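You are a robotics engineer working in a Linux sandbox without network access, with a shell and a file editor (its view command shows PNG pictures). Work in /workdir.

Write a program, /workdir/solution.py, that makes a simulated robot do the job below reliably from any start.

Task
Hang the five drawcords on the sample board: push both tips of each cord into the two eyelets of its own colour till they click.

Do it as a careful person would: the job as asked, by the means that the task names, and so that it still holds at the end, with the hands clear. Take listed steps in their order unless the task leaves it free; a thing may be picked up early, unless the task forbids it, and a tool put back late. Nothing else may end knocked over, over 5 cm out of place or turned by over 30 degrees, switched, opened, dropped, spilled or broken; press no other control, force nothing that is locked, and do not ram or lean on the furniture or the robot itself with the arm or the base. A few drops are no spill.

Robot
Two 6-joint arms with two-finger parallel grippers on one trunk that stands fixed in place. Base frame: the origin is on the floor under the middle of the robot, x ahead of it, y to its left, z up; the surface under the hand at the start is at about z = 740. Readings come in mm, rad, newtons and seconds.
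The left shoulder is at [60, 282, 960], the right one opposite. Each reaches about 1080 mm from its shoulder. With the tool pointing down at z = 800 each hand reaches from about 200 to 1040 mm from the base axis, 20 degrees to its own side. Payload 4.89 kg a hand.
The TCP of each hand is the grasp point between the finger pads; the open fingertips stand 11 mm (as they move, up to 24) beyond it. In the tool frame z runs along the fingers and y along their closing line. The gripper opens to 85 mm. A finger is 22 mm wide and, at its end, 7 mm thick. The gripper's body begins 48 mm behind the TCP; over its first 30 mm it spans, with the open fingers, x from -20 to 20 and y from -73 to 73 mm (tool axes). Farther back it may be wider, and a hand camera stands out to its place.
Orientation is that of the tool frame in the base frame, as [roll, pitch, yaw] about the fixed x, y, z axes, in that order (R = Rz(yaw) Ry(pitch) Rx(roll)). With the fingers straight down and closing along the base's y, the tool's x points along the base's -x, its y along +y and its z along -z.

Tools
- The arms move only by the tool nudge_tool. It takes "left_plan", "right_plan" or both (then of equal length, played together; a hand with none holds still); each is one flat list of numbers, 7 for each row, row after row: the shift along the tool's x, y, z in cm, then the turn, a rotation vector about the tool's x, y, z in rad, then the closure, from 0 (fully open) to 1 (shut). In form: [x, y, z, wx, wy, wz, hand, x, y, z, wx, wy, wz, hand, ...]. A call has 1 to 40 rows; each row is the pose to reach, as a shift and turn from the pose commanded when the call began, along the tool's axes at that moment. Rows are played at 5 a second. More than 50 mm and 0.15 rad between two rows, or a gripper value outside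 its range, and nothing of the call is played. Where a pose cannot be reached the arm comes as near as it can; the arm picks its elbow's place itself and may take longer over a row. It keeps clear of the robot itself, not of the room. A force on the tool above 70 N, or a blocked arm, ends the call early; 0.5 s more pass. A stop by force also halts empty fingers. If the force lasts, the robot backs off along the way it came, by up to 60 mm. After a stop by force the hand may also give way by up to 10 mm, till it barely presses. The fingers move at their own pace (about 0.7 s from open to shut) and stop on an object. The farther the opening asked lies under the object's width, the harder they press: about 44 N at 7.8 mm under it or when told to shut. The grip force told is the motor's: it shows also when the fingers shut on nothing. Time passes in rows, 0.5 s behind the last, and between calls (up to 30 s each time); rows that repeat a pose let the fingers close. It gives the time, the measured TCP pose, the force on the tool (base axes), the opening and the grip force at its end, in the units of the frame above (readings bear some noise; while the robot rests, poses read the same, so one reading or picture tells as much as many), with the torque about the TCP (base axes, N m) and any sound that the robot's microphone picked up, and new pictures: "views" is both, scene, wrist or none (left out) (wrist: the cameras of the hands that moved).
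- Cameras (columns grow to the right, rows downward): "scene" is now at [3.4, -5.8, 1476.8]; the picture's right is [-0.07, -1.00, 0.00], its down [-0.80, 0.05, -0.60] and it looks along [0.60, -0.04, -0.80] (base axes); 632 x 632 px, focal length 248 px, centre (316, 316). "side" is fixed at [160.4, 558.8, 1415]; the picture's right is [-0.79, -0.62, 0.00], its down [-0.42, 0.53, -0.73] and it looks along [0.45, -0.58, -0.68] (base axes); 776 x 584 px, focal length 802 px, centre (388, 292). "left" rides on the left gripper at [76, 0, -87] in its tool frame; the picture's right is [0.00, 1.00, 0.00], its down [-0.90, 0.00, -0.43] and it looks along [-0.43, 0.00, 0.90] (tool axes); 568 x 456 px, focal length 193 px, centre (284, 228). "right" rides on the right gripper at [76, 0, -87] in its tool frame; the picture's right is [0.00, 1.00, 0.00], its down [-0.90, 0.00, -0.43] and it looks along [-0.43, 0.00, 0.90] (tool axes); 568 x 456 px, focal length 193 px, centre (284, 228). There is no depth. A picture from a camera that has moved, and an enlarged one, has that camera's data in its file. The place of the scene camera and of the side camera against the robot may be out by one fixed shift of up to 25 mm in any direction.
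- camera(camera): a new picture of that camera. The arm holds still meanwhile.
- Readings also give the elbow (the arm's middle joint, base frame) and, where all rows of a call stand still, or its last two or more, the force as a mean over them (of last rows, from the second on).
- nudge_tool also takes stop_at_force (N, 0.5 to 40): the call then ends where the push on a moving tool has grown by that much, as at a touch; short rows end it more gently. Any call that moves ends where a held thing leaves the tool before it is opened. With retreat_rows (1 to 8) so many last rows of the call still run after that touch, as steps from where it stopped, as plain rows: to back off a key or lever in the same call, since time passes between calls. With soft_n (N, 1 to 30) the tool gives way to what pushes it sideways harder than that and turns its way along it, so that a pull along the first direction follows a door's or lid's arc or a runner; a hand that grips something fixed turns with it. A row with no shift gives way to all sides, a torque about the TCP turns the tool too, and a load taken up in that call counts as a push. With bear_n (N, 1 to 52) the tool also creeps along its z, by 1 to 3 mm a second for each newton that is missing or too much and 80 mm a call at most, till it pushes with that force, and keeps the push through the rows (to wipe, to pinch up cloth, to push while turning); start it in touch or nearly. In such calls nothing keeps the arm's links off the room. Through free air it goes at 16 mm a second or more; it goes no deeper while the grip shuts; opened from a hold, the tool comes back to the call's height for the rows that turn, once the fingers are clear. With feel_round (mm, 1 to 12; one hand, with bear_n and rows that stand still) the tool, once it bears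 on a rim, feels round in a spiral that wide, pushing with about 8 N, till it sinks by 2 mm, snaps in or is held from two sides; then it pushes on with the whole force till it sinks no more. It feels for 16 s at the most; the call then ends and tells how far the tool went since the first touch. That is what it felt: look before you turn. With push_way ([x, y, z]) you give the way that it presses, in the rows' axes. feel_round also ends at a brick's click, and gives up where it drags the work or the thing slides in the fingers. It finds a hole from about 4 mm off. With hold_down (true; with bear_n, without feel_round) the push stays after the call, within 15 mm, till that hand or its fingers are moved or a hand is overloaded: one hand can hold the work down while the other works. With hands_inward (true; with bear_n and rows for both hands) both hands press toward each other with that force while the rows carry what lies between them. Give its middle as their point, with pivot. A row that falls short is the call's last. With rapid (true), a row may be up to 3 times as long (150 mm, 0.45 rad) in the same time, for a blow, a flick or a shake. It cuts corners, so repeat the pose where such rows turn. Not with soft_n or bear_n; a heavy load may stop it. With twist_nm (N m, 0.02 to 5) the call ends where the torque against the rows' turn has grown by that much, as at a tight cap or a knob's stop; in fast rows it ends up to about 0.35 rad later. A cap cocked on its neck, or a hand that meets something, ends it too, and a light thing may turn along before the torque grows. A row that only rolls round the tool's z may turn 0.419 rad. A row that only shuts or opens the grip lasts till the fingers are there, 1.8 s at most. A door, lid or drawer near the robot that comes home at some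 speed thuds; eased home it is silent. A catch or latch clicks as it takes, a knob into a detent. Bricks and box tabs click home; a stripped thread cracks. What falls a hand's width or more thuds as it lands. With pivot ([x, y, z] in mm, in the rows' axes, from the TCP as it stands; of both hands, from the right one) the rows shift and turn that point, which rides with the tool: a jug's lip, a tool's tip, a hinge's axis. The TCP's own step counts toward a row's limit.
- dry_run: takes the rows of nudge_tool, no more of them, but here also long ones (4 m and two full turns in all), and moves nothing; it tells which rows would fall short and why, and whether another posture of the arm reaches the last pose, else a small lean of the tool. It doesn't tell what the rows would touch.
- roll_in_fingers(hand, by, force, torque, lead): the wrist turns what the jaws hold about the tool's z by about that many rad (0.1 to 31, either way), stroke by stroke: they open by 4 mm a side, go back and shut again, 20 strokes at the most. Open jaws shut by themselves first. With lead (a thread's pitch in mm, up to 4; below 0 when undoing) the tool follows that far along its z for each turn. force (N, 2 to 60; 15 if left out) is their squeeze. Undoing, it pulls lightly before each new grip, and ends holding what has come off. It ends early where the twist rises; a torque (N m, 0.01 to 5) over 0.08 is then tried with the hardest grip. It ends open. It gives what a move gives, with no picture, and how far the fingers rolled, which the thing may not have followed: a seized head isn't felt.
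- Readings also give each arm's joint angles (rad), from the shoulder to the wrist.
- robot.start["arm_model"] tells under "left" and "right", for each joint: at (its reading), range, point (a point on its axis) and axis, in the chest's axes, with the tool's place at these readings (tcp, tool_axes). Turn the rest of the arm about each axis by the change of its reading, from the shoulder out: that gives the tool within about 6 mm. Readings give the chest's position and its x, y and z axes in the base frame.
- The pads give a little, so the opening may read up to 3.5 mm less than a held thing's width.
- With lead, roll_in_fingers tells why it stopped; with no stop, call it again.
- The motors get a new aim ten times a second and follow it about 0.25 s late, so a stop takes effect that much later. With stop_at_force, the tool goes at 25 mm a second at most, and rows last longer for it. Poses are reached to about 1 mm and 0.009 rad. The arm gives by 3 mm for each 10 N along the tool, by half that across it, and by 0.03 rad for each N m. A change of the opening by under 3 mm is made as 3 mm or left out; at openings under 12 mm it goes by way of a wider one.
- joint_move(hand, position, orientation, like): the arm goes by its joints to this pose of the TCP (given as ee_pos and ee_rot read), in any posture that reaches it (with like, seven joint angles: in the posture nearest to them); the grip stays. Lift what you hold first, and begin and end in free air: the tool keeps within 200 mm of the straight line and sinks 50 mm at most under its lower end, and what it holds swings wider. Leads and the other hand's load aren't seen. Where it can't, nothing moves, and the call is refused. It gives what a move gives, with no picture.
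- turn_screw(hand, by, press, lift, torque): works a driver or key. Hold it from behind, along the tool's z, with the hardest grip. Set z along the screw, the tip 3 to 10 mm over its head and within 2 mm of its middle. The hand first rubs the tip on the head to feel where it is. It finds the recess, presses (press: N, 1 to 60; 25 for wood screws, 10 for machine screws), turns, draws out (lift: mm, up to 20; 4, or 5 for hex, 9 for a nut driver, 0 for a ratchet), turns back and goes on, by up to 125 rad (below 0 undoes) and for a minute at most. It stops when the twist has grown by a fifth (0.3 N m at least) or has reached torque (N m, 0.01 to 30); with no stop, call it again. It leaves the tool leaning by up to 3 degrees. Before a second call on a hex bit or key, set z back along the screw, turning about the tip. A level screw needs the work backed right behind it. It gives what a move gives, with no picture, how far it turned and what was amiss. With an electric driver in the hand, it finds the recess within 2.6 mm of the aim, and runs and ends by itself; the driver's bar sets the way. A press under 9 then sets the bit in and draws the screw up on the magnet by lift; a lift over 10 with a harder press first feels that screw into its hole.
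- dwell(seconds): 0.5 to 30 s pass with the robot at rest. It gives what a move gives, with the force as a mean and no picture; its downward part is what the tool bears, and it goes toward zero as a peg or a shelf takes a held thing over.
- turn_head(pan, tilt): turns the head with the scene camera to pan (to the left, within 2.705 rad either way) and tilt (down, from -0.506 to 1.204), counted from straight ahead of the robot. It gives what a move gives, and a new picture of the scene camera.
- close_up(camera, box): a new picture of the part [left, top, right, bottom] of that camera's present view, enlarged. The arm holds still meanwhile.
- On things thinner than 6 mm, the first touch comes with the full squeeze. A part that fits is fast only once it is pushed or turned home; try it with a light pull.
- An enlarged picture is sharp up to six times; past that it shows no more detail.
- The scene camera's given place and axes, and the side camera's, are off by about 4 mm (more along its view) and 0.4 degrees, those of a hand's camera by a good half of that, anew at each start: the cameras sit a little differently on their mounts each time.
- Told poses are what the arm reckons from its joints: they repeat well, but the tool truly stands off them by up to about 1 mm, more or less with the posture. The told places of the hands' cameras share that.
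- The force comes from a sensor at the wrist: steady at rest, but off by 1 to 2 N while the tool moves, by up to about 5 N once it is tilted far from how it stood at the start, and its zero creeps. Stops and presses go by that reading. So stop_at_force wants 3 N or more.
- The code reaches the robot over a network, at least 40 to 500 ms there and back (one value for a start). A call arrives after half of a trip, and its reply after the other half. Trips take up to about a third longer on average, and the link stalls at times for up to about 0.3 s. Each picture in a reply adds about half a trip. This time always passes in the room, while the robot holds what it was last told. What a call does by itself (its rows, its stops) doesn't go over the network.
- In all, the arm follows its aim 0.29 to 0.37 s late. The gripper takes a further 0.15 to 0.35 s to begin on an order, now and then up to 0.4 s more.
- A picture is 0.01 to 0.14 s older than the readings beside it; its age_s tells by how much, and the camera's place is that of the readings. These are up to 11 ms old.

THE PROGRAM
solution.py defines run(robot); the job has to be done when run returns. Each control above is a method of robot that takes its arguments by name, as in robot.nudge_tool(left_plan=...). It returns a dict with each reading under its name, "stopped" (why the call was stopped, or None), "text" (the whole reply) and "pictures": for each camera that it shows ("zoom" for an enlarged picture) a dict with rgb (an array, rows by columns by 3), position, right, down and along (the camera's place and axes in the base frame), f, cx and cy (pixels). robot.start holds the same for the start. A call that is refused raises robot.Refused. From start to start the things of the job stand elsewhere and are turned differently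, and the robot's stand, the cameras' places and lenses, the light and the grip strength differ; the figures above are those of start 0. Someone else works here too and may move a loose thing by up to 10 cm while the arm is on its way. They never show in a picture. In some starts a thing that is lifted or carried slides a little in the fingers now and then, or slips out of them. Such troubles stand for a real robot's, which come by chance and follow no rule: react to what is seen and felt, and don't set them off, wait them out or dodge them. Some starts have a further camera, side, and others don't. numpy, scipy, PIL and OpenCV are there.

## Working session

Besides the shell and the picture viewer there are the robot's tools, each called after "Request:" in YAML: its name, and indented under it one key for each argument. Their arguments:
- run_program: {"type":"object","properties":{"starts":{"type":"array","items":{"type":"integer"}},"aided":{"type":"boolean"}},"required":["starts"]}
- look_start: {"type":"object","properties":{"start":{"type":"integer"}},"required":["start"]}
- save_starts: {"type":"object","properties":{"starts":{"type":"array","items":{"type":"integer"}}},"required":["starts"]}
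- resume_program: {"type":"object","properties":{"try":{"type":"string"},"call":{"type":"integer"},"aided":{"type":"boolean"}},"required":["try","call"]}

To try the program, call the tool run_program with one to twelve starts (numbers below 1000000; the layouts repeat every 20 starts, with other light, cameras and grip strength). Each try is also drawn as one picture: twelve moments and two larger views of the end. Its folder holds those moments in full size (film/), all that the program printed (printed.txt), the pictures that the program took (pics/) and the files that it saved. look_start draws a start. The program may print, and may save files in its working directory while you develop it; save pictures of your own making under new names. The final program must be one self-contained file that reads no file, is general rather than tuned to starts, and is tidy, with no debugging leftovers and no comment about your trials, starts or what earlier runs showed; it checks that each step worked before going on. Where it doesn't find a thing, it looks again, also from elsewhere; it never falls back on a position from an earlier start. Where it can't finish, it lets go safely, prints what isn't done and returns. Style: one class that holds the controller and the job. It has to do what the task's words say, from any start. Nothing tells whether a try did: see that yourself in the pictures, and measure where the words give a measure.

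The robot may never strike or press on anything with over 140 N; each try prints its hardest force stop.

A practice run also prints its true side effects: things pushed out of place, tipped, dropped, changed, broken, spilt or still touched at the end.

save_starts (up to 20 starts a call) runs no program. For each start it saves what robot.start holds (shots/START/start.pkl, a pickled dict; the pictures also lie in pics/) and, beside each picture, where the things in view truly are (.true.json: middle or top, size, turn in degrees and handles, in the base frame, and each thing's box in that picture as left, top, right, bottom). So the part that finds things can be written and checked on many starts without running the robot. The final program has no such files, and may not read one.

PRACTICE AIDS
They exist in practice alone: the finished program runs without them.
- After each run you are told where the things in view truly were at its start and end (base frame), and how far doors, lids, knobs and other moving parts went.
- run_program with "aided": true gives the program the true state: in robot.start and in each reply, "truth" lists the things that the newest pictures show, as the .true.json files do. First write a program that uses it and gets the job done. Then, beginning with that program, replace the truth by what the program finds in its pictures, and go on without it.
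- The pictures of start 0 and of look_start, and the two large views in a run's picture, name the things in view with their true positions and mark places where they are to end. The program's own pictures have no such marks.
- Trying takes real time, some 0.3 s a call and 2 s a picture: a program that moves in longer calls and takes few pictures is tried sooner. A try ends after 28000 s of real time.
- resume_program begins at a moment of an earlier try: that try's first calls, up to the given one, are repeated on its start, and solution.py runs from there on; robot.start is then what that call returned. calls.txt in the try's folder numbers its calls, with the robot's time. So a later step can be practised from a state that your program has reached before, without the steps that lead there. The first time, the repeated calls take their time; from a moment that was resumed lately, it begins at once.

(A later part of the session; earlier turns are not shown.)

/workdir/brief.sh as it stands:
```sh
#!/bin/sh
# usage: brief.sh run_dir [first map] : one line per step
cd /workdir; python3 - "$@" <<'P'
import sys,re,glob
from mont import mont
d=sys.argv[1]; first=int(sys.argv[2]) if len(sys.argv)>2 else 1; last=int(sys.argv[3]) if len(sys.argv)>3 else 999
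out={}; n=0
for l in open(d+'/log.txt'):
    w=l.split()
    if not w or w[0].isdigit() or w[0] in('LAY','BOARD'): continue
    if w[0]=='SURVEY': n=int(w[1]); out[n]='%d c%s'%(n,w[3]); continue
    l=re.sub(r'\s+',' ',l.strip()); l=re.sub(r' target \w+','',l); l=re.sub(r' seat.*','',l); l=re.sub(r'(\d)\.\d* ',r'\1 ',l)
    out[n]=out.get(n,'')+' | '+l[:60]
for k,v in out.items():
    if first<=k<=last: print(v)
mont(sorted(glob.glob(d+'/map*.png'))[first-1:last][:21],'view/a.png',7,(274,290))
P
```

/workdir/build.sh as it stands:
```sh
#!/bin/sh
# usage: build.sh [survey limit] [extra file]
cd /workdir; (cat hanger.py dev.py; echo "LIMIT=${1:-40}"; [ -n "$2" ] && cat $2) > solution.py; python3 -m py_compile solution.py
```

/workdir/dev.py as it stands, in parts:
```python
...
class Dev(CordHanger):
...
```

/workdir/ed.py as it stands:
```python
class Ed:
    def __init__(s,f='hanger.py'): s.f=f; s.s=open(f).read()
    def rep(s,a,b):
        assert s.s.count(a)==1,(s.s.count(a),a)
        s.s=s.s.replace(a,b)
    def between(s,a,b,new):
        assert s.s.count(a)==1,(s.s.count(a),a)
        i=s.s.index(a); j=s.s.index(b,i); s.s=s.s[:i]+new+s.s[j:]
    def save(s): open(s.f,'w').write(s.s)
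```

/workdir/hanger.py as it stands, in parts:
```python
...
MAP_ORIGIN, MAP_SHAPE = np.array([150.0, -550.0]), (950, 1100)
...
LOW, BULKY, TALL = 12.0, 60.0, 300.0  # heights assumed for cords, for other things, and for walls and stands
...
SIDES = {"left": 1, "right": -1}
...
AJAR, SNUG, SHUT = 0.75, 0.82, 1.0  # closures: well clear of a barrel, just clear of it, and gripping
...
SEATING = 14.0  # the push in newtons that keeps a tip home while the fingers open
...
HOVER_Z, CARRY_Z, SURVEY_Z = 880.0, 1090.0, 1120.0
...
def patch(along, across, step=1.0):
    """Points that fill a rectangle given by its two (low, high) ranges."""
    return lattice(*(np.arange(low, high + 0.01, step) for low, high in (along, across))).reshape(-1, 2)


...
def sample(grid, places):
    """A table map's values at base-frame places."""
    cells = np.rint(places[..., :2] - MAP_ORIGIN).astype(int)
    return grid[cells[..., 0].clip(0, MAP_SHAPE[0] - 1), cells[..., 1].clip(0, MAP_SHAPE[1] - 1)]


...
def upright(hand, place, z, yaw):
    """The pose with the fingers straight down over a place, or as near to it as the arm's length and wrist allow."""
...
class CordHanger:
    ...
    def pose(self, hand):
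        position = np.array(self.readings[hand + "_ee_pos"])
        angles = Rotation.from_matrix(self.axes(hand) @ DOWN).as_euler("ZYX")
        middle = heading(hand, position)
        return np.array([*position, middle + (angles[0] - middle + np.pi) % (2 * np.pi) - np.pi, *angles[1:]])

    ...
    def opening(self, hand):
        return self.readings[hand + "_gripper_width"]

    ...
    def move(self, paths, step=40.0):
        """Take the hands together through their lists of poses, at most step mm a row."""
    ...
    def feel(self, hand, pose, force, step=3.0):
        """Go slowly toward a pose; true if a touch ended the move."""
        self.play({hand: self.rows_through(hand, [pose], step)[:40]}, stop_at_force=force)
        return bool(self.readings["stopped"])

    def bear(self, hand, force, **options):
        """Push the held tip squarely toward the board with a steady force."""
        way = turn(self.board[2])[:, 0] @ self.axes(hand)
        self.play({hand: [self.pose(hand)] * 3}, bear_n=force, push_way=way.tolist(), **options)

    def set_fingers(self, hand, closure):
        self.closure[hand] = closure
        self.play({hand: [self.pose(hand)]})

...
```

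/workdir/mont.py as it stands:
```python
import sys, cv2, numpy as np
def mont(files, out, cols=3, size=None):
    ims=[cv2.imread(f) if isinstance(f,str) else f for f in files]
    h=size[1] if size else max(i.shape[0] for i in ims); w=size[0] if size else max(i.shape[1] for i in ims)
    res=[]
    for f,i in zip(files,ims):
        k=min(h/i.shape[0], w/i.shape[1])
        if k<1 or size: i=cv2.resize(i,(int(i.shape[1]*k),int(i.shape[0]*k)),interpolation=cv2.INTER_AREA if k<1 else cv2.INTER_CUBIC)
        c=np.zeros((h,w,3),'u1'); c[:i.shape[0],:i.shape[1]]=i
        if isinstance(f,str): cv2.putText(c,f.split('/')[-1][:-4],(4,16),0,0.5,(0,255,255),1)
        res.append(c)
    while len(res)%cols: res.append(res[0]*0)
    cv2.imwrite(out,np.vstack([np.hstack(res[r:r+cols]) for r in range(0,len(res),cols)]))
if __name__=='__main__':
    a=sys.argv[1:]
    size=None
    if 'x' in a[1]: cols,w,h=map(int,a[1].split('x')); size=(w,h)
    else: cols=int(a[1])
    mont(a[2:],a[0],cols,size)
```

View /workdir/runs/069_start216/film.png

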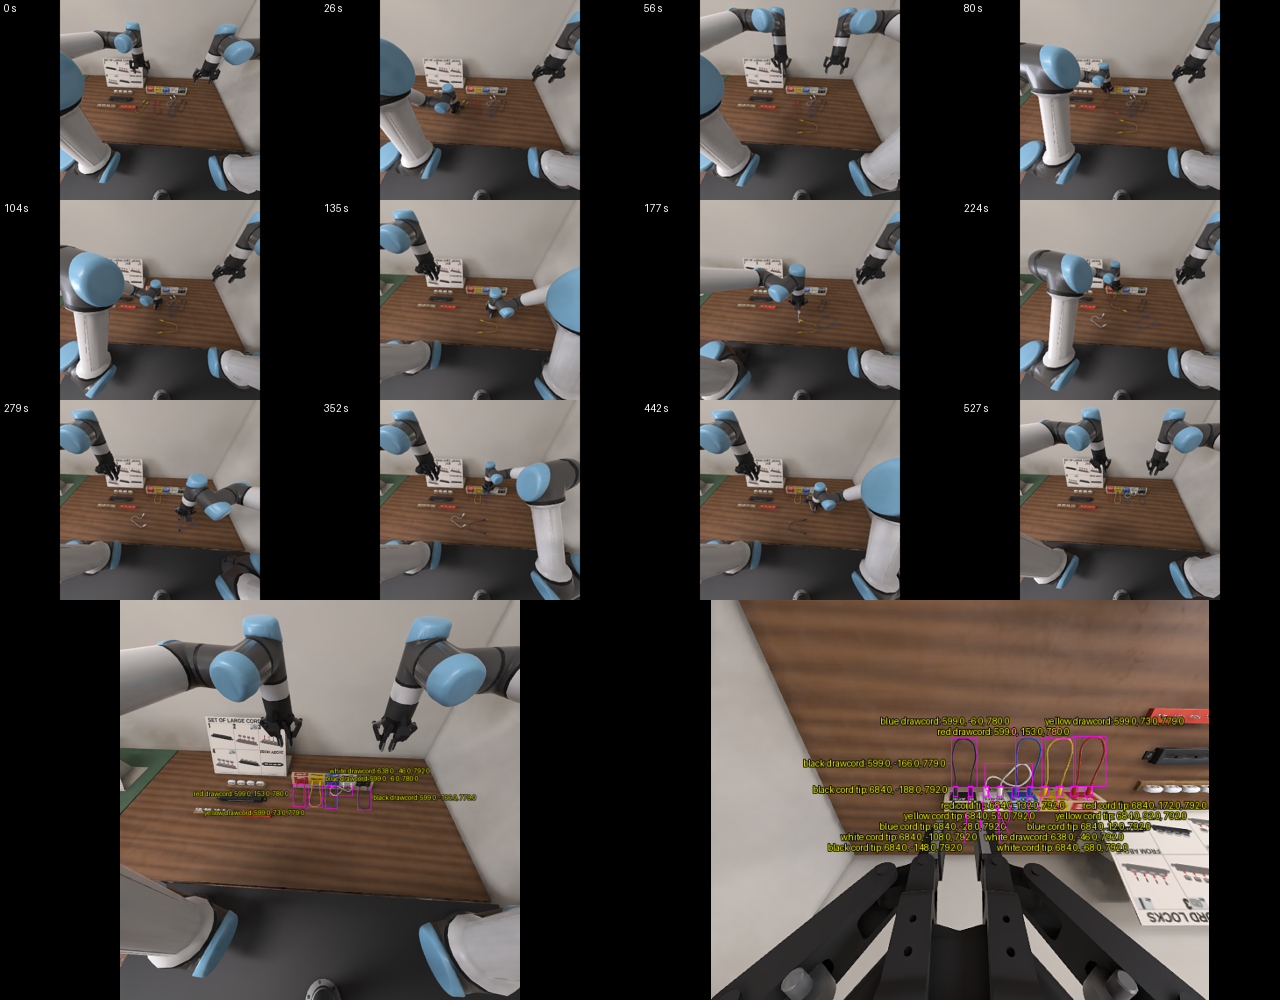

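```bash
cd /workdir && grep -n -B2 -A2 "PLUG" runs/069_start217/log.txt | cut -c1-330 | head -40; ./brief.sh runs/069_start216 | cut -c1-220 | head -60
```

```text
43-    44 87.3 l 18 [674.6  172.7  811.4   -0.01   0.01  -0.  ] err [-34.77   0.75   0.1 ] F [-1.9, 0.4, -0.5] w 12.0 {'stop_at_force': 22.0}  10 (left hand): the force on the tool changed by as muc ['heard: snap']
44-    45 88.7 l 3 [674.7  172.6  811.3   -0.     0.01   0.  ] err [ 0.1 -0.1 -0.1] F [-13.6, 2.7, 3.2] w 12.0 {'bear_n': 14.0, 'push_way': [-0.9999428729204518, -0.0037797391407822325, -0.009998223223208733], 'hold_down': True}  
45:  PLUG left 0 True t 5.4 seat [-2.67  0.35  0.    0.01  0.01  0.  ]
46-    46 90.1 l 1 [678.6  171.9  811.1   -0.01   0.    -0.  ] err [ 3.9 -0.7 -0.2] F [0.0, -0.4, 0.8] w 21.2   
47-    47 91.2 l 2 [678.6  171.9  880.2   -0.01   0.    -0.  ] err [0.  0.  0.2] F [0.2, 0.3, -0.1] w 21.2   
--
63-    62 118.3 l 18 [673.8  132.2  810.9   -0.01   0.01   0.01] err [-35.19   0.25  -0.2 ] F [-0.5, -0.2, -1.0] w 12.0 {'stop_at_force': 22.0}  10 (left hand): the force on the tool changed by as muc ['heard: snap']
64-    63 119.8 l 3 [673.9  132.2  810.9   -0.01   0.01   0.01] err [0.1 0.  0. ] F [-12.8, 2.6, 1.0] w 12.0 {'bear_n': 14.0, 'push_way': [-0.9999716480108795, -0.002736480184820801, -0.0070153296860207244], 'hold_down': True}  
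65:  PLUG left 1 True t 5.3 seat [-3.09 -0.05 -0.2   0.    0.01  0.01]
66-    64 121.0 l 1 [678.7  131.3  811.3   -0.01   0.    -0.  ] err [ 4.8 -0.9  0.4] F [0.0, 0.1, 0.2] w 21.2   
67-    65 122.2 l 2 [678.9  131.5  880.1   -0.01  -0.     0.01] err [0.2 0.2 0.1] F [0.1, 0.1, -0.2] w 21.2   
--
103-    101 198.7 l 18 [675.7   92.5  810.7   -0.01   0.     0.  ] err [-32.92   0.55  -0.5 ] F [8.1, 0.1, -2.6] w 12.0 {'stop_at_force': 22.0}  10 (left hand): the force on the tool changed by as muc ['heard: snap']
104-    102 200.0 l 3 [677.5   92.4  810.8   -0.01   0.01   0.01] err [ 1.8 -0.1  0.1] F [-15.7, 4.3, 4.4] w 12.0 {'bear_n': 14.0, 'push_way': [-0.9999996991641174, -0.0007756699741321796, -2.786725506641698e-06], 'hold_down': True}  
105:  PLUG left 2 True t 5.1 seat [ 0.88  0.15 -0.4   0.    0.01  0.01]
106-    103 201.4 l 1 [678.7   89.2  811.2   -0.01   0.     0.  ] err [ 1.2 -3.2  0.4] F [-7.7, -5.7, 1.0] w 20.5   
107-    104 202.7 l 2 [681.4   92.   880.    -0.01  -0.     0.  ] err [2.7 2.8 0. ] F [-0.2, 0.1, 0.2] w 21.2   
--
123-    119 229.8 l 18 [673.9   52.6  811.1   -0.01   0.01   0.  ] err [-34.34   0.64   0.1 ] F [-0.8, -0.2, -1.1] w 12.0 {'stop_at_force': 22.0}  10 (left hand): the force on the tool changed by as muc ['heard: snap']
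124-    120 231.2 l 3 [674.    52.4  811.1   -0.01   0.01   0.01] err [ 0.1 -0.2  0. ] F [-16.1, 3.4, 3.4] w 12.0 {'bear_n': 14.0, 'push_way': [-0.999938751169694, 0.0012418418992106279, -0.010997806048924383], 'hold_down': True}  
125:  PLUG left 3 True t 5.4 seat [-2.24  0.14  0.1   0.    0.01  0.01]
126-    121 232.6 l 1 [678.    51.6  811.2   -0.02   0.01  -0.  ] err [ 4.  -0.8  0.1] F [-0.2, -0.1, -0.3] w 21.2   
127-    122 233.8 l 2 [677.9   51.8  879.4   -0.02  -0.    -0.  ] err [-0.1  0.2 -0.6] F [0.1, 0.2, -0.4] w 21.2   
--
144-    139 266.3 r 18 [675.6   12.4  811.1   -0.01   0.01   0.  ] err [-32.27   0.44  -0.1 ] F [-4.4, 0.9, -0.1] w 12.0 {'stop_at_force': 22.0}  11 (right hand): the force on the tool changed by as mu ['heard: snap']
145-    140 267.7 r 3 [675.7   12.3  811.2   -0.     0.02   0.  ] err [ 0.1 -0.1  0.1] F [-15.9, 1.1, 0.6] w 12.0 {'bear_n': 14.0, 'push_way': [-0.9999241489578096, -0.002768559361609414, -0.012001308681188127], 'hold_down': True}  
146:  PLUG right 4 True t 5.5 seat [-0.17  0.04  0.    0.01  0.02  0.  ]
147-    141 269.1 r 1 [679.5  10.2 812.3  -0.    0.    0. ] err [ 3.8 -2.1  1.1] F [-5.3, -2.5, 0.6] w 20.8   
148-    142 270.3 r 2 [679.8  12.2 878.7  -0.   -0.    0. ] err [ 0.3  2.  -1.3] F [-0.1, -0.1, -0.2] w 21.2   
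--
164-    157 297.4 r 18 [675.4  -27.6  811.1   -0.01   0.    -0.  ] err [-32.09   0.44  -0.1 ] F [6.8, 2.1, -2.3] w 12.0 {'stop_at_force': 22.0}  10 (right hand): the force on the tool changed by as mu ['heard: snap']
165-    158 298.8 r 3 [675.8  -27.6  811.4   -0.01   0.02  -0.  ] err [0.4 0.  0.3] F [-21.5, -2.3, 3.8] w 12.0 {'bear_n': 14.0, 'push_way': [-0.99999614781646, -0.0027756535806546545, 9.972004704018063e-06], 'hold_down': True}  
166:  PLUG right 5 True t 5.1 seat [ 0.31  0.14  0.2   0.    0.02 -0.  ]
167-    159 300.2 r 1 [679.4  -27.8  811.8   -0.01   0.     0.  ] err [ 3.6 -0.2  0.4] F [-5.8, -3.2, 1.3] w 20.8   
168-    160 301.6 r 2 [680.4  -27.3  879.9   -0.01   0.     0.  ] err [ 1.   0.5 -0.1] F [-0.7, 0.9, 0.1] w 21.2   
--
204-    196 384.7 r 18 [675.5  -67.8  810.    -0.01   0.01   0.  ] err [-31.62   0.24  -1.1 ] F [6.9, 2.3, -3.4] w 12.0 {'stop_at_force': 22.0}  10 (right hand): the force on the tool changed by as mu ['heard: snap']
205-    197 386.1 r 3 [675.9  -67.9  810.4   -0.     0.02  -0.  ] err [ 0.4 -0.1  0.4] F [-20.2, -0.6, 2.7] w 12.0 {'bear_n': 14.0, 'push_way': [-0.9999836478906539, -0.002767704772619079, -0.0050043742458433845], 'hold_down': True}  
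206:  PLUG right 6 True t 5.3 seat [ 0.78 -0.16 -0.7   0.    0.02 -0.  ]
207-    198 387.5 r 1 [679.3  -69.2  811.2   -0.01   0.    -0.01] err [ 3.4 -1.3  0.8] F [-5.4, -2.8, 1.7] w 20.8   
1 c16 | PICK left yellow [448 248 1.4] pinch
2 c35 | PICK left red [564 104 0.18] tip | PLUG left 0 True t 5.3
3 c55 | FREE red 0 [-191 -118.] -110 | PICK left red [506 70 -1.92] tip | PLUG left 1 True t 5.0
4 c73 | PICK right blue [425 -61 1.22] pinch
5 c91 | PICK left white [547 -27 1.22] pinch
6 c109 | PICK left yellow [275 26 1.77] tip | PLUG left 2 True t 5.1
7 c129 | FREE yellow 2 [-216 -107.] -116 | PICK left yellow [482 0 -2.03] tip | PLUG left 3 True t 5.0
8 c147 | PICK right black [ 481 -135 1.05] pinch
9 c165 | PICK right blue [ 444 -197 -0 ] tip | PLUG right 4 True t 5.1
10 c185 | FREE blue 4 [-209 -113.] -114 | PICK right blue [488 -85 -1.99] tip | PLUG right 5 True t 5.2
11 c203 | PICK left white [377 285 0.17] pinch
12 c221 | PICK right white [ 397 -169 -2.02] tip | PLUG right 7 True t 5.1
13 c241 | FREE white 7 [-209 1.] -103 | PICK right white [484 -90 -1 ] tip | PLUG right 6 True t 5.1
14 c259 | PICK right black [382 6 -1.16] tip | PLUG right 8 True t 5.2
15 c279 | FREE black 8 [-232 -101.] -123 | PICK right black [ 465 -234 -2.15] tip | PLUG right 9 True t 5.2
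16 c297
```

```bash
cd /workdir && sed -n 1,40p runs/069_start216/log.txt | cut -c1-230; sed -n 14,36p runs/069_start216/calls.txt | cut -c1-160; cat exp7.py; ls runs/069_start216/film
```

```text
    1 2.0 l 6 [ 469.9  329.7 1119.5   -0.     0.    -0. ] err [-0.1 -0.3 -0.5] F [-0.2, 0.7, -0.6] w 85.2   
    1 2.0 r 6 [ 469.7 -329.7 1119.7    0.     0.    -0. ] err [-0.3  0.3 -0.3] F [0.7, 0.3, -0.2] w 85.2   
    4 3.5 r 1 [ 439.9 -330.1 1120.1    0.    -0.    -0. ] err [ 0.2 -0.4  0.4] F [0.0, 0.1, -0.9] w 85.2   
    6 4.6 l 1 [ 469.5  330.7 1120.8   -0.     0.     0. ] err [-0.5  0.7  0.8] F [0.4, 1.0, -0.6] w 85.2   
    6 4.6 r 1 [ 469.6 -329.6 1120.1    0.     0.    -0. ] err [-0.4  0.4  0.1] F [0.0, 0.0, -0.1] w 85.2   
    7 7.0 r 8 [ 501.    -20.5  1060.     -0.01   -0.45    0.  ] err [ 1.  -0.5  0. ] F [-0.1, 0.5, -0.6] w 85.2   
    9 9.5 r 5 [555.1   -4.6  910.2    0.    -0.65  -0.  ] err [0.1 0.4 0.2] F [0.7, 0.6, -0.3] w 85.2   
BOARD [690.31  -6.65  -0.01] [0, 1, 2, 3, 4] {'left': array([-1.28, -0.63, -0.33]), 'right': array([1.7 , 0.48, 3.  ])}
    11 12.3 l 8 [ 551.3   164.9  1120.2    -0.      0.25    0.  ] err [0.02 0.76 0.2 ] F [1.4, 1.9, -0.6] w 85.2   
    11 12.3 r 8 [ 548.4  -176.5  1120.6    -0.      0.25    0.  ] err [-0.95 -0.65  0.6 ] F [0.0, 0.0, -0.4] w 85.2   
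    14 14.4 l 3 [ 551.1   163.8  1120.5    -0.     -0.1    -0.01] err [-0.18 -0.34  0.5 ] F [-0.8, 0.5, -0.5] w 85.2   
    14 14.4 r 3 [ 549.7  -175.8  1119.4    -0.01   -0.1    -0.  ] err [ 0.35  0.05 -0.6 ] F [0.4, 0.3, -0.3] w 85.2   
SURVEY 1 call 16 t 14.4 cpu 1.2 filled [] clicked 0 edge -501.0 {'red': 2343, 'yellow': 2076, 'blue': 2282, 'white': 2328, 'black': 2371}
  PICK left yellow [448.  248.    1.4] pinch target red
    17 20.2 r 15 [ 470.5 -329.6 1120.1   -0.    -0.    -0. ] err [0.5 0.4 0.1] F [0.3, 0.6, 0.0] w 85.2   
    17 20.2 l 15 [449.6  249.1  879.7    1.39  -0.    -0.  ] err [ 1.6  1.1 -0.3] F [0.5, 0.8, -0.3] w 21.6   
    19 22.3 l 4 [450.   255.8  784.7    1.22  -0.     0.  ] err [ 0.  -0.2  0.7] F [0.3, 0.7, -0.6] w 21.6   
    20 24.8 l 9 [449.8  256.   763.7    1.23   0.01  -0.  ] err [-0.2  0.   5.7] F [-0.3, 0.4, 0.5] w 21.6 {'stop_at_force': 4.0}  9 (left hand): the force on the tool changed by as much 
    21 25.8 l 1 [450.   255.9  764.9    1.22  -0.     0.  ] err [ 0.  -0.1  0.2] F [-0.3, 0.5, -0.4] w 21.6   
    22 27.1 l 1 [450.   255.8  764.9    1.22  -0.     0.  ] err [ 0.  -0.1  0. ] F [-0.2, 0.4, -0.4] w 3.6   
  LAY [ 319.75 -104.55  779.7    -3.15    0.      0.  ] 1.57
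    24 35.8 l 40 [ 361.    173.8  1089.6    -1.73    0.      0.01] err [-1.91  0.67 -0.4 ] F [-0.1, 1.1, -0.7] w 3.6   
    25 40.0 l 17 [320.4  133.4  949.6   -3.15  -0.     0.  ] err [-0.7  -0.05 -0.1 ] F [0.0, 0.7, -0.5] w 3.2   
    26 45.3 l 15 [ 320.7  -104.    778.6    -3.14   -0.     -0.  ] err [ 0.95  0.55 -1.1 ] F [0.1, 1.4, -0.6] w 3.2   
    27 47.0 l 5 [ 320.3  -104.7   766.1    -3.15    0.      0.  ] err [ 0.55 -0.15  0.4 ] F [-0.6, 1.0, -0.4] w 3.2 {'stop_at_force': 4.0}  
    28 48.3 l 1 [ 320.2  -104.7   766.     -3.15    0.      0.  ] err [-0.1  0.  -0.1] F [-0.5, 1.0, -0.7] w 21.2   
    29 49.9 l 4 [ 320.3  -104.5   880.5    -3.15   -0.     -0.  ] err [0.1 0.2 0.5] F [-0.3, 0.3, -0.5] w 21.2   
    30 56.0 l 27 [ 551.2   164.4  1119.6    -0.      0.25    0.  ] err [-0.08  0.26 -0.4 ] F [0.2, 1.0, -0.6] w 21.2   
    30 56.0 r 27 [ 548.8  -175.9  1119.7    -0.01    0.25   -0.  ] err [-0.55 -0.05 -0.3 ] F [0.4, -0.3, -0.1] w 85.2   
    33 58.0 l 3 [ 550.7   164.1  1119.7    -0.01   -0.1    -0.  ] err [-0.58 -0.04 -0.3 ] F [-1.0, 0.1, -0.5] w 21.2   
    33 58.0 r 3 [ 549.1  -175.8  1120.     -0.     -0.09    0.  ] err [-0.25  0.05  0.  ] F [0.6, 0.5, -0.4] w 85.2   
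SURVEY 2 call 35 t 58.0 cpu 1.1 filled [] clicked 0 edge -501.0 {'red': 2374, 'yellow': 2032, 'blue': 2291, 'white': 2329, 'black': 2329}
  PICK left red [564.91 104.93   0.18] tip target red
    36 61.9 r 7 [ 469.5 -329.5 1120.1    0.    -0.     0. ] err [-0.5  0.5  0.1] F [0.1, 0.2, -0.2] w 85.2   
    36 61.9 l 7 [565.4  104.7  880.1    0.18   0.    -0.  ] err [ 0.49 -0.23  0.1 ] F [0.2, 0.5, -0.2] w 21.2   
    38 64.0 l 4 [564.5  105.7  783.9    0.18   0.    -0.  ] err [ 0.04  0.24 -0.1 ] F [0.1, -0.3, -0.8] w 21.2   
    39 66.5 l 9 [564.8  105.9  763.5    0.18   0.    -0.  ] err [0.34 0.44 5.5 ] F [-0.2, 0.9, 0.0] w 21.2 {'stop_at_force': 4.0}  9 (left hand): the force on the tool changed by as much 
    40 67.4 l 1 [564.5  105.7  764.8    0.17  -0.01   0.  ] err [0.04 0.24 0.3 ] F [-0.6, -0.1, -0.6] w 21.2   
    41 68.7 l 1 [564.5  105.7  764.8    0.17  -0.01   0.  ] err [0. 0. 0.] F [-0.4, 0.0, -0.7] w 12.0   
  LAY [649.33 173.59 810.5   -0.01   0.     0.  ] 3.34
14 14.4 s nudge_tool
15 14.5 s close_up
16 14.9 s close_up
17 20.2 s nudge_tool
18 20.3 s close_up
19 22.3 s nudge_tool
20 24.8 s nudge_tool
21 25.8 s nudge_tool
22 27.1 s nudge_tool
23 35.8 s nudge_tool
24 40.0 s nudge_tool
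25 41.6 s dwell
26 45.3 s nudge_tool
27 47.0 s nudge_tool
28 48.3 s nudge_tool
29 49.9 s nudge_tool
30 56.0 s nudge_tool
31 56.1 s close_up
32 56.5 s close_up
33 58.0 s nudge_tool
34 58.2 s close_up
35 58.5 s close_up
36 61.9 s nudge_tool
def bare(robot):
    global LOG
    LOG=open('log.txt','w')
    pics={h:robot.camera(camera=h)['pictures'][h] for h in SIDES}
    st=dict(robot.dwell(seconds=0.5)); st['pictures']=pics
    class R:
        start=st
        def __getattr__(s,k): return getattr(robot,k)
    s=Dev(R()); s.closure={h:1-s.opening(h)/85.3 for h in SIDES}
    return s
def run(robot):
    s=bare(robot); s.board=np.array(BOARD); k=EYE; h='right'
    def truth(tag):
        s.n+=1
        r=robot.camera(camera=h); 
        for t in r['truth']:
            if 'tip' in t['name'] and COL in t['name']: print(tag,{a:b for a,b in t.items() if a!='box'})
    truth('before')
    s.closure[h]=AJAR
    s.move({'left':s.rest('left'),h:[s.at_eyelet(h,k,1.0,150.)]})
    s.snap(h,placed(s.board,EYELETS[k]),'a',40)
    s.straddle(h,k); s.set_fingers(h,SHUT)
    s.feel(h,s.at_eyelet(h,k,-20.0),22.0); print(s.readings['text'][-200:] if s.snapped else 'no snap')
    s.let_go(h); s.move({h:[s.at_eyelet(h,k,1.0,150.)]}); truth('after')
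    s.snap(h,placed(s.board,EYELETS[k]),'b',40)
    robot.dwell(seconds=20); truth('later')
00_0s.png
01_26s.png
02_56s.png
03_80s.png
04_104s.png
05_135s.png
06_177s.png
07_224s.png
08_279s.png
09_352s.png
10_442s.png
11_527s.png
```

View /workdir/runs/069_start216/map01.png

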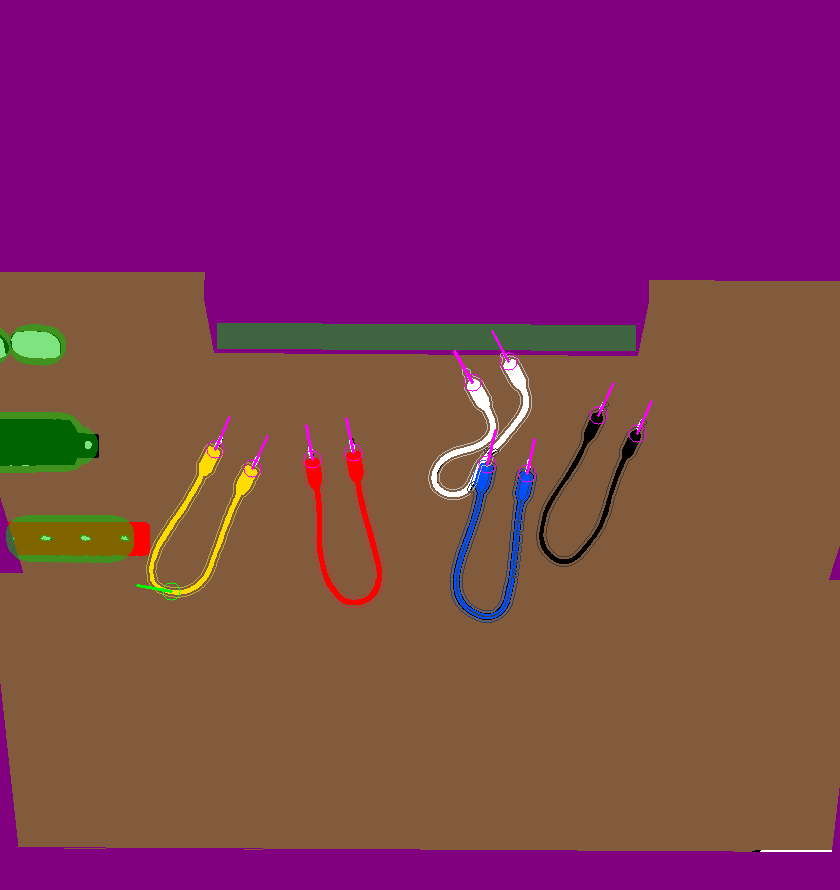

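```bash
cd /workdir && cat > exp8.py <<'E'
def bare(robot):
    global LOG
    LOG=open('log.txt','w')
    pics={h:robot.camera(camera=h)['pictures'][h] for h in SIDES}
    st=dict(robot.dwell(seconds=0.5)); st['pictures']=pics
    class R:
        start=st
        def __getattr__(s,k): return getattr(robot,k)
    s=Dev(R()); s.closure={h:1-s.opening(h)/85.3 for h in SIDES}
    return s
def run(robot):
    s=bare(robot); h='left'; s.closure[h]=AJAR
    def truth(tag):
        r=robot.camera(camera='left'); cv2.imwrite('e_%s.png'%tag,r['pictures']['left']['rgb'][:,:,::-1])
        r2=robot.camera(camera='scene')
        seen={}
        for t in r['truth']+r2['truth']:
            if 'spring' in t['name'] or 'yellow' in t['name']: seen[(t['name'],tuple(t.get('middle',())))]=t.get('turn_deg',t.get('turn'))
        print(tag,s.pose(h)[:4],list(seen.items()))
    truth('0')
    P=lambda z:np.array([450,256,z,1.22,0,0.])
    s.move({h:[P(834),P(784)]}); truth('1')
    s.feel(h,P(758),4.0); truth('2')
    s.move({h:[P(764.9)]}); s.set_fingers(h,SHUT); truth('3')
    for z in (800,850,900,950,1090):
        s.move({h:[P(z)]},step=30.); truth('z%d'%z)
E
./build.sh 45 exp8.py
```

```text
(no output)
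```

Request:
resume_program:
  try: "069_start216"
  call: 18
  aided: true

```text
start 216: the program ran to its end; ended at 39 s after 30 calls; force stops 0; side effects: yellow drawcord is still touched; picture: runs/070_start216/film.png
truly, at the start (base frame, mm): red drawcord middle [492.0, 72.0, 743.0]; red cord tip middle [574.0, 107.0, 746.0], turned -81.0 degrees; red cord tip middle [581.0, 66.0, 746.0], turned -81.0 degrees; yellow drawcord middle [498.0, 229.0, 743.0]; yellow cord tip middle [585.0, 208.0, 746.0], turned -117.0 degrees; yellow cord tip middle [566.0, 171.0, 746.0], turned -117.0 degrees; blue drawcord middle [479.0, -70.0, 743.0]; blue cord tip middle [568.0, -67.0, 746.0], turned -102.0 degrees; blue cord tip middle [559.0, -108.0, 746.0], turned -102.0 degrees; white drawcord middle [591.0, -61.0, 743.0]; white cord tip middle [650.0, -58.0, 746.0], turned -61.0 degrees; white cord tip middle [671.0, -94.0, 746.0], turned -61.0 degrees; black drawcord middle [531.0, -161.0, 743.0]; black cord tip middle [618.0, -178.0, 746.0], turned -115.0 degrees; black cord tip middle [601.0, -216.0, 746.0], turned -115.0 degrees; large lock spring middle [500.0, 290.0, 763.0], turned -90.0 degrees
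truly, at the end (base frame, mm): red drawcord middle [492.0, 72.0, 743.0]; red cord tip middle [574.0, 107.0, 746.0], turned -81.0 degrees; red cord tip middle [581.0, 66.0, 746.0], turned -81.0 degrees; yellow drawcord middle [450.0, 252.0, 1016.0]; yellow cord tip middle [466.0, 285.0, 928.0], turned -111.0 degrees; yellow cord tip middle [439.0, 214.0, 933.0], turned -110.0 degrees; blue drawcord middle [479.0, -70.0, 743.0]; blue cord tip middle [568.0, -67.0, 746.0], turned -102.0 degrees; blue cord tip middle [559.0, -108.0, 746.0], turned -102.0 degrees; white drawcord middle [591.0, -61.0, 743.0]; white cord tip middle [650.0, -58.0, 746.0], turned -61.0 degrees; white cord tip middle [671.0, -94.0, 746.0], turned -61.0 degrees; black drawcord middle [531.0, -161.0, 743.0]; black cord tip middle [618.0, -178.0, 746.0], turned -115.0 degrees; black cord tip middle [601.0, -216.0, 746.0], turned -115.0 degrees; large lock spring middle [499.0, 293.0, 763.0], turned -91.0 degrees
0 [449.6  249.1  879.7    1.39] [(('yellow drawcord', ()), None), (('yellow cord tip', ()), None), (('large lock spring', ()), None)]
1 [450.   255.8  783.5    1.22] [(('yellow drawcord', ()), None), (('yellow cord tip', ()), None), (('large lock spring', ()), None)]
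2 [449.9  255.8  763.9    1.22] [(('yellow drawcord', ()), None), (('yellow cord tip', ()), None), (('large lock spring', ()), None)]
3 [449.8  256.6  765.1    1.22] [(('yellow drawcord', ()), None), (('yellow cord tip', ()), None), (('large lock spring', ()), None)]
z800 [449.8  255.8  799.7    1.22] [(('yellow drawcord', ()), None), (('yellow cord tip', ()), None), (('large lock spring', ()), None)]
z850 [450.3  256.   850.     1.21] [(('yellow drawcord', ()), None), (('yellow cord tip', ()), None), (('large lock spring', ()), None)]
z900 [449.8  256.4  900.4    1.22] [(('yellow drawcord', ()), None), (('yellow cord tip', ()), None), (('large lock spring', ()), None)]
z950 [449.8  256.2  949.3    1.22] [(('yellow drawcord', ()), None), (('yellow cord tip', ()), None), (('large lock spring', ()), None)]
z1090 [ 450.6   255.3  1090.4     1.21] [(('yellow drawcord', ()), None), (('yellow cord tip', ()), None), (('large lock spring', ()), None)]
```

```bash
cd /workdir && ls shots | head -3; python3 -c "
import json,glob
f=sorted(glob.glob('shots/*/pics/*scene*.true.json'))[0]; print(open(f).read()[:700])"; python3 - <<'E'
import cv2,numpy as np
ims=[cv2.imread('/workdir/runs/070_start216/e_%s.png'%t)[30:330,130:440] for t in ['0','1','2','3','z800','z850','z900','z950']]
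im=np.vstack([np.hstack(ims[:4]),np.hstack(ims[4:])]); cv2.imwrite('/workdir/view/a.png',im)
E
```

```text
0
1
10
{"time_s": 0.0, "things": [{"name": "red drawcord", "centre": [566.0, 104.0, 743.0], "corners": [[635.0, 113.0, 746.0], [519.0, 127.0, 742.0], [513.0, 94.0, 742.0], [627.0, 71.0, 746.0]], "top_z": 746.0, "box": [266, 301, 285, 329]}, {"name": "red cord tip", "centre": [655.0, 109.0, 746.0], "size": [12.0, 12.0, 42.0], "yaw": -101.0, "tilt": 90, "foot_top_z": [740.0, 752.0]}, {"name": "red cord tip", "centre": [647.0, 68.0, 746.0], "size": [12.0, 12.0, 42.0], "yaw": -101.0, "tilt": 90, "foot_top_z": [740.0, 752.0]}, {"name": "yellow drawcord", "centre": [564.0, 246.0, 743.0], "corners": [[635.0, 252.0, 746.0], [516.0, 271.0, 742.0], [516.0, 233.0, 742.0], [624.0, 212.0, 746.0]], "top_z": 746.
```

View /workdir/view/a.png

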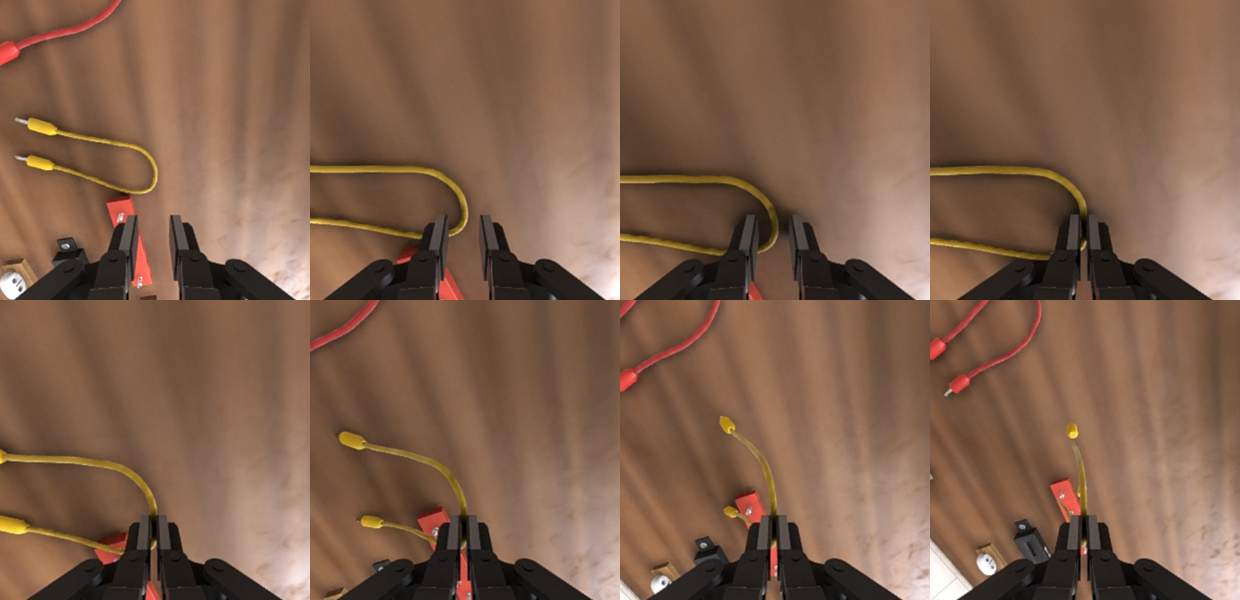

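```bash
cd /workdir && python3 - <<'E'
from ed import Ed
e=Ed()
e.rep('''        """Lift the held cord clear, then bring it down this far on a slant to a pose, so that it trails out behind."""
        top =''','''        """Lift the held cord clear, then bring it down this far on a slant to a pose, so that it trails out behind."""
        self.lift_away(hand)
        top =''')
e.rep('''    def lay(self, hand, end, trail, drop):
''','''    def lift_away(self, hand):
        """Begin a lift by drawing away from whatever stands near, so that the dragging tips don't knock it."""
        pose = self.pose(hand)
        places = np.argwhere(ndimage.distance_transform_edt(self.heights <= LOW) > BERTH) + MAP_ORIGIN
        place = min(places[::7], key=lambda place: np.hypot(*(place - pose[:2])), default=pose)
        self.move({hand: [upright(hand, place, HOVER_Z, pose[3])]}, step=30.0)

    def lay(self, hand, end, trail, drop):
''')
e.rep('''        places = np.argwhere(ndimage.distance_transform_edt(self.heights <= LOW) > BERTH) + MAP_ORIGIN
        place = min(places[::7], key=lambda place: np.hypot(*(place - pose[:2])), default=pose)
''','''        places = pose[:2] + patch((-BERTH, BERTH), (-BERTH, BERTH), 5.0)
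        clearance = sample(ndimage.distance_transform_edt(self.heights <= LOW), places).clip(0.0, BERTH)
        place = places[np.argmax(clearance - 0.3 * np.linalg.norm(places - pose[:2], axis=1))]
''')
e.rep('''SLANT = 1.4''','''BERTH = 90.0  # how far a lifted cord is kept from things that stand on the table
SLANT = 1.4''')
e.s=e.s.replace("self.bear(hand, SEATING, hold_down=True)","self.bear(hand, SEATING)")
e.rep("SEATING = 14.0  # the push in newtons that keeps a tip home while the fingers open","SEATING = 14.0  # newtons: a last push on a tip, which the hand's recoil from a stop may have drawn back")
e.save()
E
./build.sh 45
```

```text
(no output)
```

Request:
run_program:
  starts: [217,216,203]
  aided: true

```text
start 217: the program ran to its end; ended at 1290 s after 703 calls; force stops 1, the hardest at 70 N; side effects: none; picture: runs/071_start217/film.png
truly, at the start (base frame, mm): red drawcord middle [562.0, 77.0, 743.0]; red cord tip middle [650.0, 91.0, 746.0], turned -95.0 degrees; red cord tip middle [647.0, 49.0, 746.0], turned -95.0 degrees; yellow drawcord middle [514.0, 210.0, 743.0]; yellow cord tip middle [599.0, 184.0, 746.0], turned -121.0 degrees; yellow cord tip middle [578.0, 148.0, 746.0], turned -121.0 degrees; blue drawcord middle [538.0, -132.0, 743.0]; blue cord tip middle [605.0, -75.0, 746.0], turned -64.0 degrees; blue cord tip middle [624.0, -109.0, 746.0], turned -62.0 degrees; white drawcord middle [575.0, -47.0, 743.0]; white cord tip middle [654.0, -8.0, 746.0], turned -77.0 degrees; white cord tip middle [664.0, -48.0, 746.0], turned -77.0 degrees; black drawcord middle [581.0, -223.0, 743.0]; black cord tip middle [668.0, -210.0, 746.0], turned -95.0 degrees; black cord tip middle [664.0, -252.0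, 746.0], turned -95.0 degrees; large lock spring middle [500.0, 290.0, 763.0], turned -90.0 degrees
truly, at the end (base frame, mm): red drawcord middle [600.0, 154.0, 777.0]; red cord tip middle [684.0, 173.0, 792.0], turned -90.0 degrees; red cord tip middle [684.0, 132.0, 792.0], turned -90.0 degrees; yellow drawcord middle [600.0, 73.0, 776.0]; yellow cord tip middle [684.0, 93.0, 792.0], turned -90.0 degrees; yellow cord tip middle [684.0, 52.0, 792.0], turned -90.0 degrees; blue drawcord middle [598.0, -6.0, 782.0]; blue cord tip middle [684.0, 13.0, 792.0], turned -90.0 degrees; blue cord tip middle [684.0, -27.0, 792.0], turned -91.0 degrees; white drawcord middle [599.0, -87.0, 783.0]; white cord tip middle [684.0, -67.0, 792.0], turned -90.0 degrees; white cord tip middle [684.0, -108.0, 792.0], turned -90.0 degrees; black drawcord middle [599.0, -166.0, 782.0]; black cord tip middle [684.0, -147.0, 792.0], turned -90.0 degrees; black cord tip middle [684.0, -187.0, 792.0], turned -91.0 degrees; large lock spring middle [500.0, 290.0, 763.0], turned -90.0 degrees
Setback: the tip did not click into its eyelet
Setback: the tip did not click into its eyelet
Setback: the tip did not click into its eyelet
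Setback: the tip did not click into its eyelet
Setback: the tip did not click into its eyelet
Setback: the tip did not click into its eyelet
Setback: the tip did not click into its eyelet
Setback: the fingers met something beside the eyelet
Setback: the tip did not click into its eyelet
Setback: the fingers met something beside the eyelet
Setback: the fingers met something beside the eyelet
Setback: a move was stopped: stopped in row 9 (left hand): the force on the tool passed its limit at 70 N (the readings are from after the stop); the commanded pose is now the measured one
All five cords are hung.
surveys 30 clock 1289.1

start 216: the program ran to its end; ended at 537 s after 307 calls; force stops 0; side effects: none; picture: runs/071_start216/film.png
truly, at the start (base frame, mm): red drawcord middle [492.0, 72.0, 743.0]; red cord tip middle [574.0, 107.0, 746.0], turned -81.0 degrees; red cord tip middle [581.0, 66.0, 746.0], turned -81.0 degrees; yellow drawcord middle [498.0, 229.0, 743.0]; yellow cord tip middle [585.0, 208.0, 746.0], turned -117.0 degrees; yellow cord tip middle [566.0, 171.0, 746.0], turned -117.0 degrees; blue drawcord middle [479.0, -70.0, 743.0]; blue cord tip middle [568.0, -67.0, 746.0], turned -102.0 degrees; blue cord tip middle [559.0, -108.0, 746.0], turned -102.0 degrees; white drawcord middle [591.0, -61.0, 743.0]; white cord tip middle [650.0, -58.0, 746.0], turned -61.0 degrees; white cord tip middle [671.0, -94.0, 746.0], turned -61.0 degrees; black drawcord middle [531.0, -161.0, 743.0]; black cord tip middle [618.0, -178.0, 746.0], turned -115.0 degrees; black cord tip middle [601.0, -216.0, 746.0], turned -115.0 degrees; large lock spring middle [500.0, 290.0, 763.0], turned -90.0 degrees
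truly, at the end (base frame, mm): red drawcord middle [599.0, 153.0, 780.0]; red cord tip middle [684.0, 172.0, 792.0], turned -90.0 degrees; red cord tip middle [684.0, 132.0, 792.0], turned -90.0 degrees; yellow drawcord middle [599.0, 73.0, 780.0]; yellow cord tip middle [684.0, 92.0, 792.0], turned -90.0 degrees; yellow cord tip middle [684.0, 52.0, 792.0], turned -90.0 degrees; blue drawcord middle [599.0, -5.0, 780.0]; blue cord tip middle [684.0, 12.0, 792.0], turned -90.0 degrees; blue cord tip middle [684.0, -28.0, 792.0], turned -90.0 degrees; white drawcord middle [639.0, -46.0, 792.0]; white cord tip middle [684.0, -108.0, 792.0], turned -90.0 degrees; white cord tip middle [684.0, -68.0, 792.0], turned -90.0 degrees; black drawcord middle [599.0, -166.0, 781.0]; black cord tip middle [684.0, -148.0, 792.0], turned -90.0 degrees; black cord tip middle [684.0, -188.0, 792.0], turned -90.0 degrees; large lock spring middle [500.0, 290.0, 763.0], turned -90.0 degrees
All five cords are hung.
surveys 16 clock 536.7

start 203: the program ran to its end; ended at 485 s after 269 calls; force stops 0; side effects: none; picture: runs/071_start203/film.png
truly, at the start (base frame, mm): red drawcord middle [558.0, 44.0, 743.0]; red cord tip middle [621.0, 106.0, 746.0], turned -59.0 degrees; red cord tip middle [642.0, 70.0, 746.0], turned -59.0 degrees; yellow drawcord middle [555.0, 236.0, 743.0]; yellow cord tip middle [644.0, 222.0, 746.0], turned -117.0 degrees; yellow cord tip middle [626.0, 185.0, 746.0], turned -116.0 degrees; blue drawcord middle [580.0, -129.0, 743.0]; blue cord tip middle [644.0, -67.0, 746.0], turned -60.0 degrees; blue cord tip middle [665.0, -103.0, 746.0], turned -60.0 degrees; white drawcord middle [496.0, -31.0, 743.0]; white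 cord tip middle [580.0, -2.0, 746.0], turned -84.0 degrees; white cord tip middle [584.0, -44.0, 746.0], turned -84.0 degrees; black drawcord middle [560.0, -204.0, 743.0]; black cord tip middle [636.0, -157.0, 746.0], turned -72.0 degrees; black cord tip middle [649.0, -197.0, 746.0], turned -72.0 degrees; large lock spring middle [500.0, 290.0, 763.0], turned -90.0 degrees
truly, at the end (base frame, mm): red drawcord middle [599.0, 153.0, 781.0]; red cord tip middle [684.0, 172.0, 792.0], turned -90.0 degrees; red cord tip middle [684.0, 132.0, 792.0], turned -90.0 degrees; yellow drawcord middle [599.0, 68.0, 781.0]; yellow cord tip middle [684.0, 92.0, 792.0], turned -90.0 degrees; yellow cord tip middle [684.0, 52.0, 792.0], turned -90.0 degrees; blue drawcord middle [599.0, -6.0, 779.0]; blue cord tip middle [684.0, 12.0, 792.0], turned -90.0 degrees; blue cord tip middle [684.0, -28.0, 792.0], turned -90.0 degrees; white drawcord middle [599.0, -86.0, 781.0]; white cord tip middle [684.0, -68.0, 792.0], turned -90.0 degrees; white cord tip middle [684.0, -108.0, 792.0], turned -90.0 degrees; black drawcord middle [599.0, -166.0, 781.0]; black cord tip middle [684.0, -148.0, 792.0], turned -90.0 degrees; black cord tip middle [684.0, -188.0, 792.0], turned -90.0 degrees; large lock spring middle [496.0, 293.0, 763.0], turned -92.0 degrees
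All five cords are hung.
surveys 14 clock 484.2
```

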